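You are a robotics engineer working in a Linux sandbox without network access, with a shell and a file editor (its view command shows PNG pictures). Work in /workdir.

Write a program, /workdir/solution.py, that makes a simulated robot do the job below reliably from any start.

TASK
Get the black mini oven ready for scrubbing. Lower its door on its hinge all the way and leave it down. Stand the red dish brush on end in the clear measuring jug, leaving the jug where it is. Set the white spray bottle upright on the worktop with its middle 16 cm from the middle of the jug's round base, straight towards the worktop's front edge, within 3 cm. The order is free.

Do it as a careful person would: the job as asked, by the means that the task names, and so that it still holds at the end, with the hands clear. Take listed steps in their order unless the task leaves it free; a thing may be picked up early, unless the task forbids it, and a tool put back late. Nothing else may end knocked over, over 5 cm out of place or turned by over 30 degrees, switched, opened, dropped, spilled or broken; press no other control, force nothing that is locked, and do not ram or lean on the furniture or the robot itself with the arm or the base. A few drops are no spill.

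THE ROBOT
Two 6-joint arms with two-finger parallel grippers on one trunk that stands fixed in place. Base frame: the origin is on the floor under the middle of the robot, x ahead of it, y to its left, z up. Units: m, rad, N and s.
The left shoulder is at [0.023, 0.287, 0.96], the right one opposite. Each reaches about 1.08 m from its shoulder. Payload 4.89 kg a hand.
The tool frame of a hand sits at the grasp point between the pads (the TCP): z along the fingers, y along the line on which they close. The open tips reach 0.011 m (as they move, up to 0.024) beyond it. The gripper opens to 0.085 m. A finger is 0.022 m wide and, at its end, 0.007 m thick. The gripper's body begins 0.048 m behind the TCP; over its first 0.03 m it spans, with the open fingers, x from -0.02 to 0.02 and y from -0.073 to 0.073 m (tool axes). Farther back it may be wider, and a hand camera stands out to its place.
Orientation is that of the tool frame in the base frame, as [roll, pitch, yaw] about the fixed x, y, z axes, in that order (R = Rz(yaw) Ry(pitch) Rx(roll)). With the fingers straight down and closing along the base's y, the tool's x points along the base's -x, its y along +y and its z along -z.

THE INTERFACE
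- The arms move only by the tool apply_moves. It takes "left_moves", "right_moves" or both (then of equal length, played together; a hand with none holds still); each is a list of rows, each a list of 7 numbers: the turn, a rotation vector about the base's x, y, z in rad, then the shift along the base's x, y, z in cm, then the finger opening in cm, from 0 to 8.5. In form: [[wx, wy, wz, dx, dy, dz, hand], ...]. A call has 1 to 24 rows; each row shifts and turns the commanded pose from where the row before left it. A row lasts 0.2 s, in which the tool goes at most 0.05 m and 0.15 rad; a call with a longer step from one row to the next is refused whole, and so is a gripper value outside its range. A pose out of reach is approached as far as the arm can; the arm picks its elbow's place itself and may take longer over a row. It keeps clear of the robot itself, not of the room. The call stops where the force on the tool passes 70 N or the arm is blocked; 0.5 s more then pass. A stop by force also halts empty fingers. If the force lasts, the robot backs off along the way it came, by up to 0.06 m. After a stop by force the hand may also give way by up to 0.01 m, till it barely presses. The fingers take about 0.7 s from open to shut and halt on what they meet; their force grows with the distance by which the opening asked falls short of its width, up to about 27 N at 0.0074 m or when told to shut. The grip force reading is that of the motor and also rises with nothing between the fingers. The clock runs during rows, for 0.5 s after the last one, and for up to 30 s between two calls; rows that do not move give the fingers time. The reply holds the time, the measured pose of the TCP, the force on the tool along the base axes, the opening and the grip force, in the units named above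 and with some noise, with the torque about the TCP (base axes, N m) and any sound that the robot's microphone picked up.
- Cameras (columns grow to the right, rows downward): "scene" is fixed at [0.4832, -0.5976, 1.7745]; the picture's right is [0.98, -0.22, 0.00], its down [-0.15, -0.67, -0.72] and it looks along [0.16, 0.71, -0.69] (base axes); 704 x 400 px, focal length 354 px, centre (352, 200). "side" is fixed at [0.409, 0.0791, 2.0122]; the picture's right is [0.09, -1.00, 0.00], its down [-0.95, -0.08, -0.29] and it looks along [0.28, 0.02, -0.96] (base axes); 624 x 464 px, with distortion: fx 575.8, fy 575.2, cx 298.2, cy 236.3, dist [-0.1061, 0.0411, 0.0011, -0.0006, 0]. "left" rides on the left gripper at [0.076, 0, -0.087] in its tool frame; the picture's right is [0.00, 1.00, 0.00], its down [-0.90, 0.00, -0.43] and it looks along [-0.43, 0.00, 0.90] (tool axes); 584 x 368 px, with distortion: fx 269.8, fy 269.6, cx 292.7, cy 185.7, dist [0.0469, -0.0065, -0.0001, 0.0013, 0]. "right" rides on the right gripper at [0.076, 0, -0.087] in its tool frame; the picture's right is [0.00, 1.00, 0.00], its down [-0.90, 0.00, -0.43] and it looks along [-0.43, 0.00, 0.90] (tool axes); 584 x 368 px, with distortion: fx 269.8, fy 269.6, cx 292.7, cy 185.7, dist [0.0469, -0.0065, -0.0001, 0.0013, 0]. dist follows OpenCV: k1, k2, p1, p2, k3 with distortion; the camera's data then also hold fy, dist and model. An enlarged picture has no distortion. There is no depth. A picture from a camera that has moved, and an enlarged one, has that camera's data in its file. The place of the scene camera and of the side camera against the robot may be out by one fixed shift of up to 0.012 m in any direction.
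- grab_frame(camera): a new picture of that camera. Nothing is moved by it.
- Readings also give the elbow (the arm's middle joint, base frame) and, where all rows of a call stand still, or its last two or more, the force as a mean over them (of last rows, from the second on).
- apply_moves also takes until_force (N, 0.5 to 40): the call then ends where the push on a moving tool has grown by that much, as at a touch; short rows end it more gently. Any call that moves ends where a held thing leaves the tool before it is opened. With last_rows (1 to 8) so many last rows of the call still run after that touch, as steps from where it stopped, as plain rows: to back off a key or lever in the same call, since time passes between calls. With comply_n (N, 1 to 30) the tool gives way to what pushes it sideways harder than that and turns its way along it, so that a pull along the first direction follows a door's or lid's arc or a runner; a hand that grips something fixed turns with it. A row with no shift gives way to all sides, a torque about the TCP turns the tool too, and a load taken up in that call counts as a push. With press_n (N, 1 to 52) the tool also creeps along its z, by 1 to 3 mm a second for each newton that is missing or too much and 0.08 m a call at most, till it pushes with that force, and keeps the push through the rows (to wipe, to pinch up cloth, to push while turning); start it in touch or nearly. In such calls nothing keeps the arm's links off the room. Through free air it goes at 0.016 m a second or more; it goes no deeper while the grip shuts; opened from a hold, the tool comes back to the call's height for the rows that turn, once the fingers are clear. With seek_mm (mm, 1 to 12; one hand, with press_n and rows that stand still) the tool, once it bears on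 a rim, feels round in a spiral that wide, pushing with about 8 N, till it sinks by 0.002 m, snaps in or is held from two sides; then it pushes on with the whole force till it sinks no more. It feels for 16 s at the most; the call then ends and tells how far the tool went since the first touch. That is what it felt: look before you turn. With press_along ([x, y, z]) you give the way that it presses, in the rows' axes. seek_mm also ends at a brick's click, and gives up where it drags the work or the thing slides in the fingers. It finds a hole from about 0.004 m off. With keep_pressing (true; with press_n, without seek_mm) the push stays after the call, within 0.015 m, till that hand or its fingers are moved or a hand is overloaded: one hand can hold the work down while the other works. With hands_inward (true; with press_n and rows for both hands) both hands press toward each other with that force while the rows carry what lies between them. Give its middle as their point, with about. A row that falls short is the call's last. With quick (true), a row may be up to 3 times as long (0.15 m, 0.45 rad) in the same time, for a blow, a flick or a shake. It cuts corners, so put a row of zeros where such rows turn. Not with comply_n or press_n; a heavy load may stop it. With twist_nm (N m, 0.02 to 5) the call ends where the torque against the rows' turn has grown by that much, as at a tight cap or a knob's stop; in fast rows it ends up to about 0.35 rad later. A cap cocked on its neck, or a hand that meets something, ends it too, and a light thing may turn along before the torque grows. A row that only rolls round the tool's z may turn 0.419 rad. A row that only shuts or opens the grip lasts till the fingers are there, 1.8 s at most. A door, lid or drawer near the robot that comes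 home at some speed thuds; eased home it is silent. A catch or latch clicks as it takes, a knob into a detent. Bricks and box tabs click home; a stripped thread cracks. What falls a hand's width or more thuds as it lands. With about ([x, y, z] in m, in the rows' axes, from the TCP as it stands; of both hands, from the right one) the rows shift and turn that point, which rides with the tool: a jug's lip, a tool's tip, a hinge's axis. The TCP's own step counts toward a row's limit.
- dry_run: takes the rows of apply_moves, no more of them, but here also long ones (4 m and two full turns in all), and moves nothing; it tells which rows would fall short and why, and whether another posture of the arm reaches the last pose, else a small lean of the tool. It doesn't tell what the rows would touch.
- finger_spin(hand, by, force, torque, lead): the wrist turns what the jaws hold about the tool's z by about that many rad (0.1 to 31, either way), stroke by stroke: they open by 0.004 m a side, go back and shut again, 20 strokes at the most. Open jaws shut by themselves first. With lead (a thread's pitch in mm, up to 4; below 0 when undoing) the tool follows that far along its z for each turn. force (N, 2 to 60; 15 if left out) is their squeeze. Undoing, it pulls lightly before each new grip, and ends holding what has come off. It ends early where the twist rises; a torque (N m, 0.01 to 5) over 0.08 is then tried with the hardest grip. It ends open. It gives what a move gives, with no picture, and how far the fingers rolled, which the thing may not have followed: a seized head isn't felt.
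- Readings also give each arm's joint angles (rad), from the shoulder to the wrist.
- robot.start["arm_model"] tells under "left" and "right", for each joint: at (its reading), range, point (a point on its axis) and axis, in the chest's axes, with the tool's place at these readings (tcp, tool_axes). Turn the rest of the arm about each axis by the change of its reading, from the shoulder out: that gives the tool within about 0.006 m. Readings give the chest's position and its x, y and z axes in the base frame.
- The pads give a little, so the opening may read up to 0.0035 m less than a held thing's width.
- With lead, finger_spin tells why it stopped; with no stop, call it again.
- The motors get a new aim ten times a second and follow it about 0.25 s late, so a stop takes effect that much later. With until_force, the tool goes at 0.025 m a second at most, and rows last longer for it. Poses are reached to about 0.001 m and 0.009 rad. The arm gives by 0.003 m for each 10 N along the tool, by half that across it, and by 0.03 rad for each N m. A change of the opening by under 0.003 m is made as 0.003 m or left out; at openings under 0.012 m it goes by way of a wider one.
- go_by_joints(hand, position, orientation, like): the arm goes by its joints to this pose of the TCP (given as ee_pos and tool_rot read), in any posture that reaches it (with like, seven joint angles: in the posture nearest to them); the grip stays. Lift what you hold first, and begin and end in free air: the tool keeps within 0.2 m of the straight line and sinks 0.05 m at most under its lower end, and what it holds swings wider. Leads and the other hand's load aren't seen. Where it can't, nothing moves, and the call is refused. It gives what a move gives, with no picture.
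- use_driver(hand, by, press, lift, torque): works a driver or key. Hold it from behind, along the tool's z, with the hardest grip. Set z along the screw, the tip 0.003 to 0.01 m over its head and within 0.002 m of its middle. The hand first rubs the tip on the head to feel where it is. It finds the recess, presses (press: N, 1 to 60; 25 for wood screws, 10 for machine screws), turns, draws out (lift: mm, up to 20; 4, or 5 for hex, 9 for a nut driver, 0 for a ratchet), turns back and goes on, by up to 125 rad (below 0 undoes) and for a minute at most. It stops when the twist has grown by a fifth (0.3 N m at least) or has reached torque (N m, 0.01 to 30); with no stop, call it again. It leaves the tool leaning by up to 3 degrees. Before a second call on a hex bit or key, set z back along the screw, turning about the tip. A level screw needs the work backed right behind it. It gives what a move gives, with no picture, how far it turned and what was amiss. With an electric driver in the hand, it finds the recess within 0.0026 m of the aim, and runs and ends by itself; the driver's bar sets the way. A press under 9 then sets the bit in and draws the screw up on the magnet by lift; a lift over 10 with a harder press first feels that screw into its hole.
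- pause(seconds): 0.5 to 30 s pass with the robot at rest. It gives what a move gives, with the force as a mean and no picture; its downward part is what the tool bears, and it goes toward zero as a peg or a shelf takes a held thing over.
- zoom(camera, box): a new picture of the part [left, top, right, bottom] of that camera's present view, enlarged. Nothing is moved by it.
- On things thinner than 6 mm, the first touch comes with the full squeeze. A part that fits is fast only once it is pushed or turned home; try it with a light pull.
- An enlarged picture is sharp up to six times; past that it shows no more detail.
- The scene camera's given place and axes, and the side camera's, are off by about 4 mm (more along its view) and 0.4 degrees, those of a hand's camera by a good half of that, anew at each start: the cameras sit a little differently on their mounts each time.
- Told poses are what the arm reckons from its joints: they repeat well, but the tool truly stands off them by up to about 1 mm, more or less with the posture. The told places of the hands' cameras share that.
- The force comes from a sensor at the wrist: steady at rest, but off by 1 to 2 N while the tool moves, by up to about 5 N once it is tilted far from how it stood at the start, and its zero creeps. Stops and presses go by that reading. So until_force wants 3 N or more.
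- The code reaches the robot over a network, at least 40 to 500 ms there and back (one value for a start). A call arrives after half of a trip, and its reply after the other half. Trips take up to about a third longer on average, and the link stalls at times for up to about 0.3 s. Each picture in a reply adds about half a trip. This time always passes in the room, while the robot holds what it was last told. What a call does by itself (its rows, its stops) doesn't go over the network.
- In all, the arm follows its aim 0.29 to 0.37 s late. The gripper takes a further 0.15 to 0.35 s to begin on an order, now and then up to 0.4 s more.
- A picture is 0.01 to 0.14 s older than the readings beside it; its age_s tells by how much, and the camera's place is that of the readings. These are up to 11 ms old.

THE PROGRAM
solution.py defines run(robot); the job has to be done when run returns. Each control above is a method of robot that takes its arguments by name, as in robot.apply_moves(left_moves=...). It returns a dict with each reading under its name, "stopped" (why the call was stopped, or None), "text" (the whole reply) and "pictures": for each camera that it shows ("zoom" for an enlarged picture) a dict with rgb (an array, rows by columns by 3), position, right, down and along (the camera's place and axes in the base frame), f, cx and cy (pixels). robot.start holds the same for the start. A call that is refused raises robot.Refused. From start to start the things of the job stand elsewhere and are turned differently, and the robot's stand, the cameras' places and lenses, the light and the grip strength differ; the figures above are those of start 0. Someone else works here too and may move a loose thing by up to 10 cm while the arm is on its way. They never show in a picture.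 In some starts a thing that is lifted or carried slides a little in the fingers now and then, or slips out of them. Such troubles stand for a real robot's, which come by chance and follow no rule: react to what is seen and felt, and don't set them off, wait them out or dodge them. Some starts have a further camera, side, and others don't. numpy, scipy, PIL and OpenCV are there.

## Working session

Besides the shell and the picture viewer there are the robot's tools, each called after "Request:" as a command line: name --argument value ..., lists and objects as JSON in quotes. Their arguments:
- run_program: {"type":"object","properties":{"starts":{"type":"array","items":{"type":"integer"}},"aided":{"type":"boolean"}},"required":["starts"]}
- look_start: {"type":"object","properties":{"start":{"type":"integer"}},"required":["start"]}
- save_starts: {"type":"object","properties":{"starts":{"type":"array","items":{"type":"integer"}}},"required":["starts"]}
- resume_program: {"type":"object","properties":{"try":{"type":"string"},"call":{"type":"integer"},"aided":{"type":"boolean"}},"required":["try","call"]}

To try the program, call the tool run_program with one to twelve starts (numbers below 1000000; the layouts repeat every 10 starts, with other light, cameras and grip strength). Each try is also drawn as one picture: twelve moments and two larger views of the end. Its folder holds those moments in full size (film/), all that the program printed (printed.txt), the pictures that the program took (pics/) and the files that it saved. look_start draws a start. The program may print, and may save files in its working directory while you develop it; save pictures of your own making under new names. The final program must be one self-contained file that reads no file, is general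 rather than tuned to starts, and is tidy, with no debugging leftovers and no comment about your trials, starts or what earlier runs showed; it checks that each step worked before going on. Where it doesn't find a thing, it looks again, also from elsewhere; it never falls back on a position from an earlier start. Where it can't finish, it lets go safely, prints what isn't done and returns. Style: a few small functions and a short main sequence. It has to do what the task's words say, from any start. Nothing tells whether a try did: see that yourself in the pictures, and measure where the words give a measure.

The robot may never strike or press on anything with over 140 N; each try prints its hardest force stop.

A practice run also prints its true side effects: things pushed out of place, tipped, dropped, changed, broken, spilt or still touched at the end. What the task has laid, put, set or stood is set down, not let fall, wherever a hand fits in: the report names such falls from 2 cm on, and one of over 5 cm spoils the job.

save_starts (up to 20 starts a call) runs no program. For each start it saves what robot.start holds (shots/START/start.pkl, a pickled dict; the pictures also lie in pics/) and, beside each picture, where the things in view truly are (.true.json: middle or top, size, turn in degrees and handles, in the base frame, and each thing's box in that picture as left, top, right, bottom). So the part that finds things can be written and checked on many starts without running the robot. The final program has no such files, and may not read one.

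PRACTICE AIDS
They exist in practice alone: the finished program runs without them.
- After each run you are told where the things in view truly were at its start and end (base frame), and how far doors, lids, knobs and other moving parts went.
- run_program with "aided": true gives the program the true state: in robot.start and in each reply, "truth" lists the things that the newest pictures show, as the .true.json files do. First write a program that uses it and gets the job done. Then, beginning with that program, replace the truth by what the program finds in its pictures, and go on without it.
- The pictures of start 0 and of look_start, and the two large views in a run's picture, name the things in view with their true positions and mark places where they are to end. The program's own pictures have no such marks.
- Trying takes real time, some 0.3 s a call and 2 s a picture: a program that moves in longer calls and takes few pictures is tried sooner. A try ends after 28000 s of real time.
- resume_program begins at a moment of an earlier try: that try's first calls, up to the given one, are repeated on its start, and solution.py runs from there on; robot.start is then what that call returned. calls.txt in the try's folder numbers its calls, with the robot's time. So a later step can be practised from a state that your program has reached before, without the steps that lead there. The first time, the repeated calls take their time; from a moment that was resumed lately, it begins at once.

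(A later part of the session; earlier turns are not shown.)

View /workdir/tmp/m1.png

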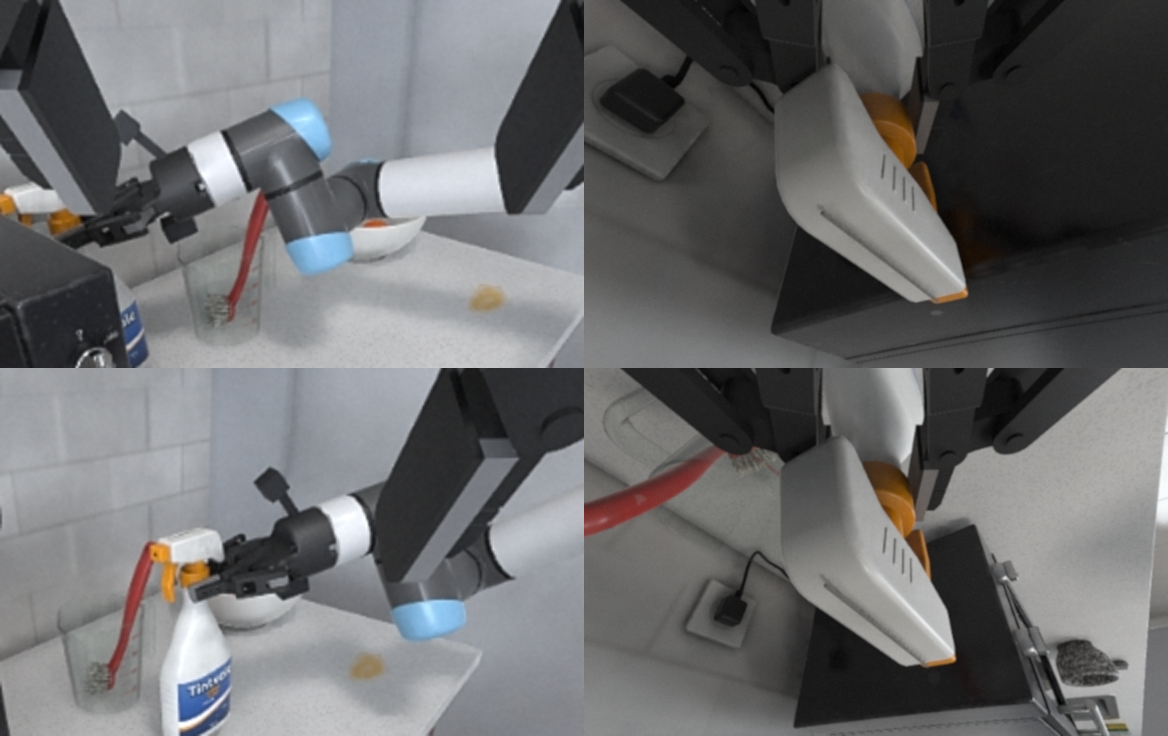

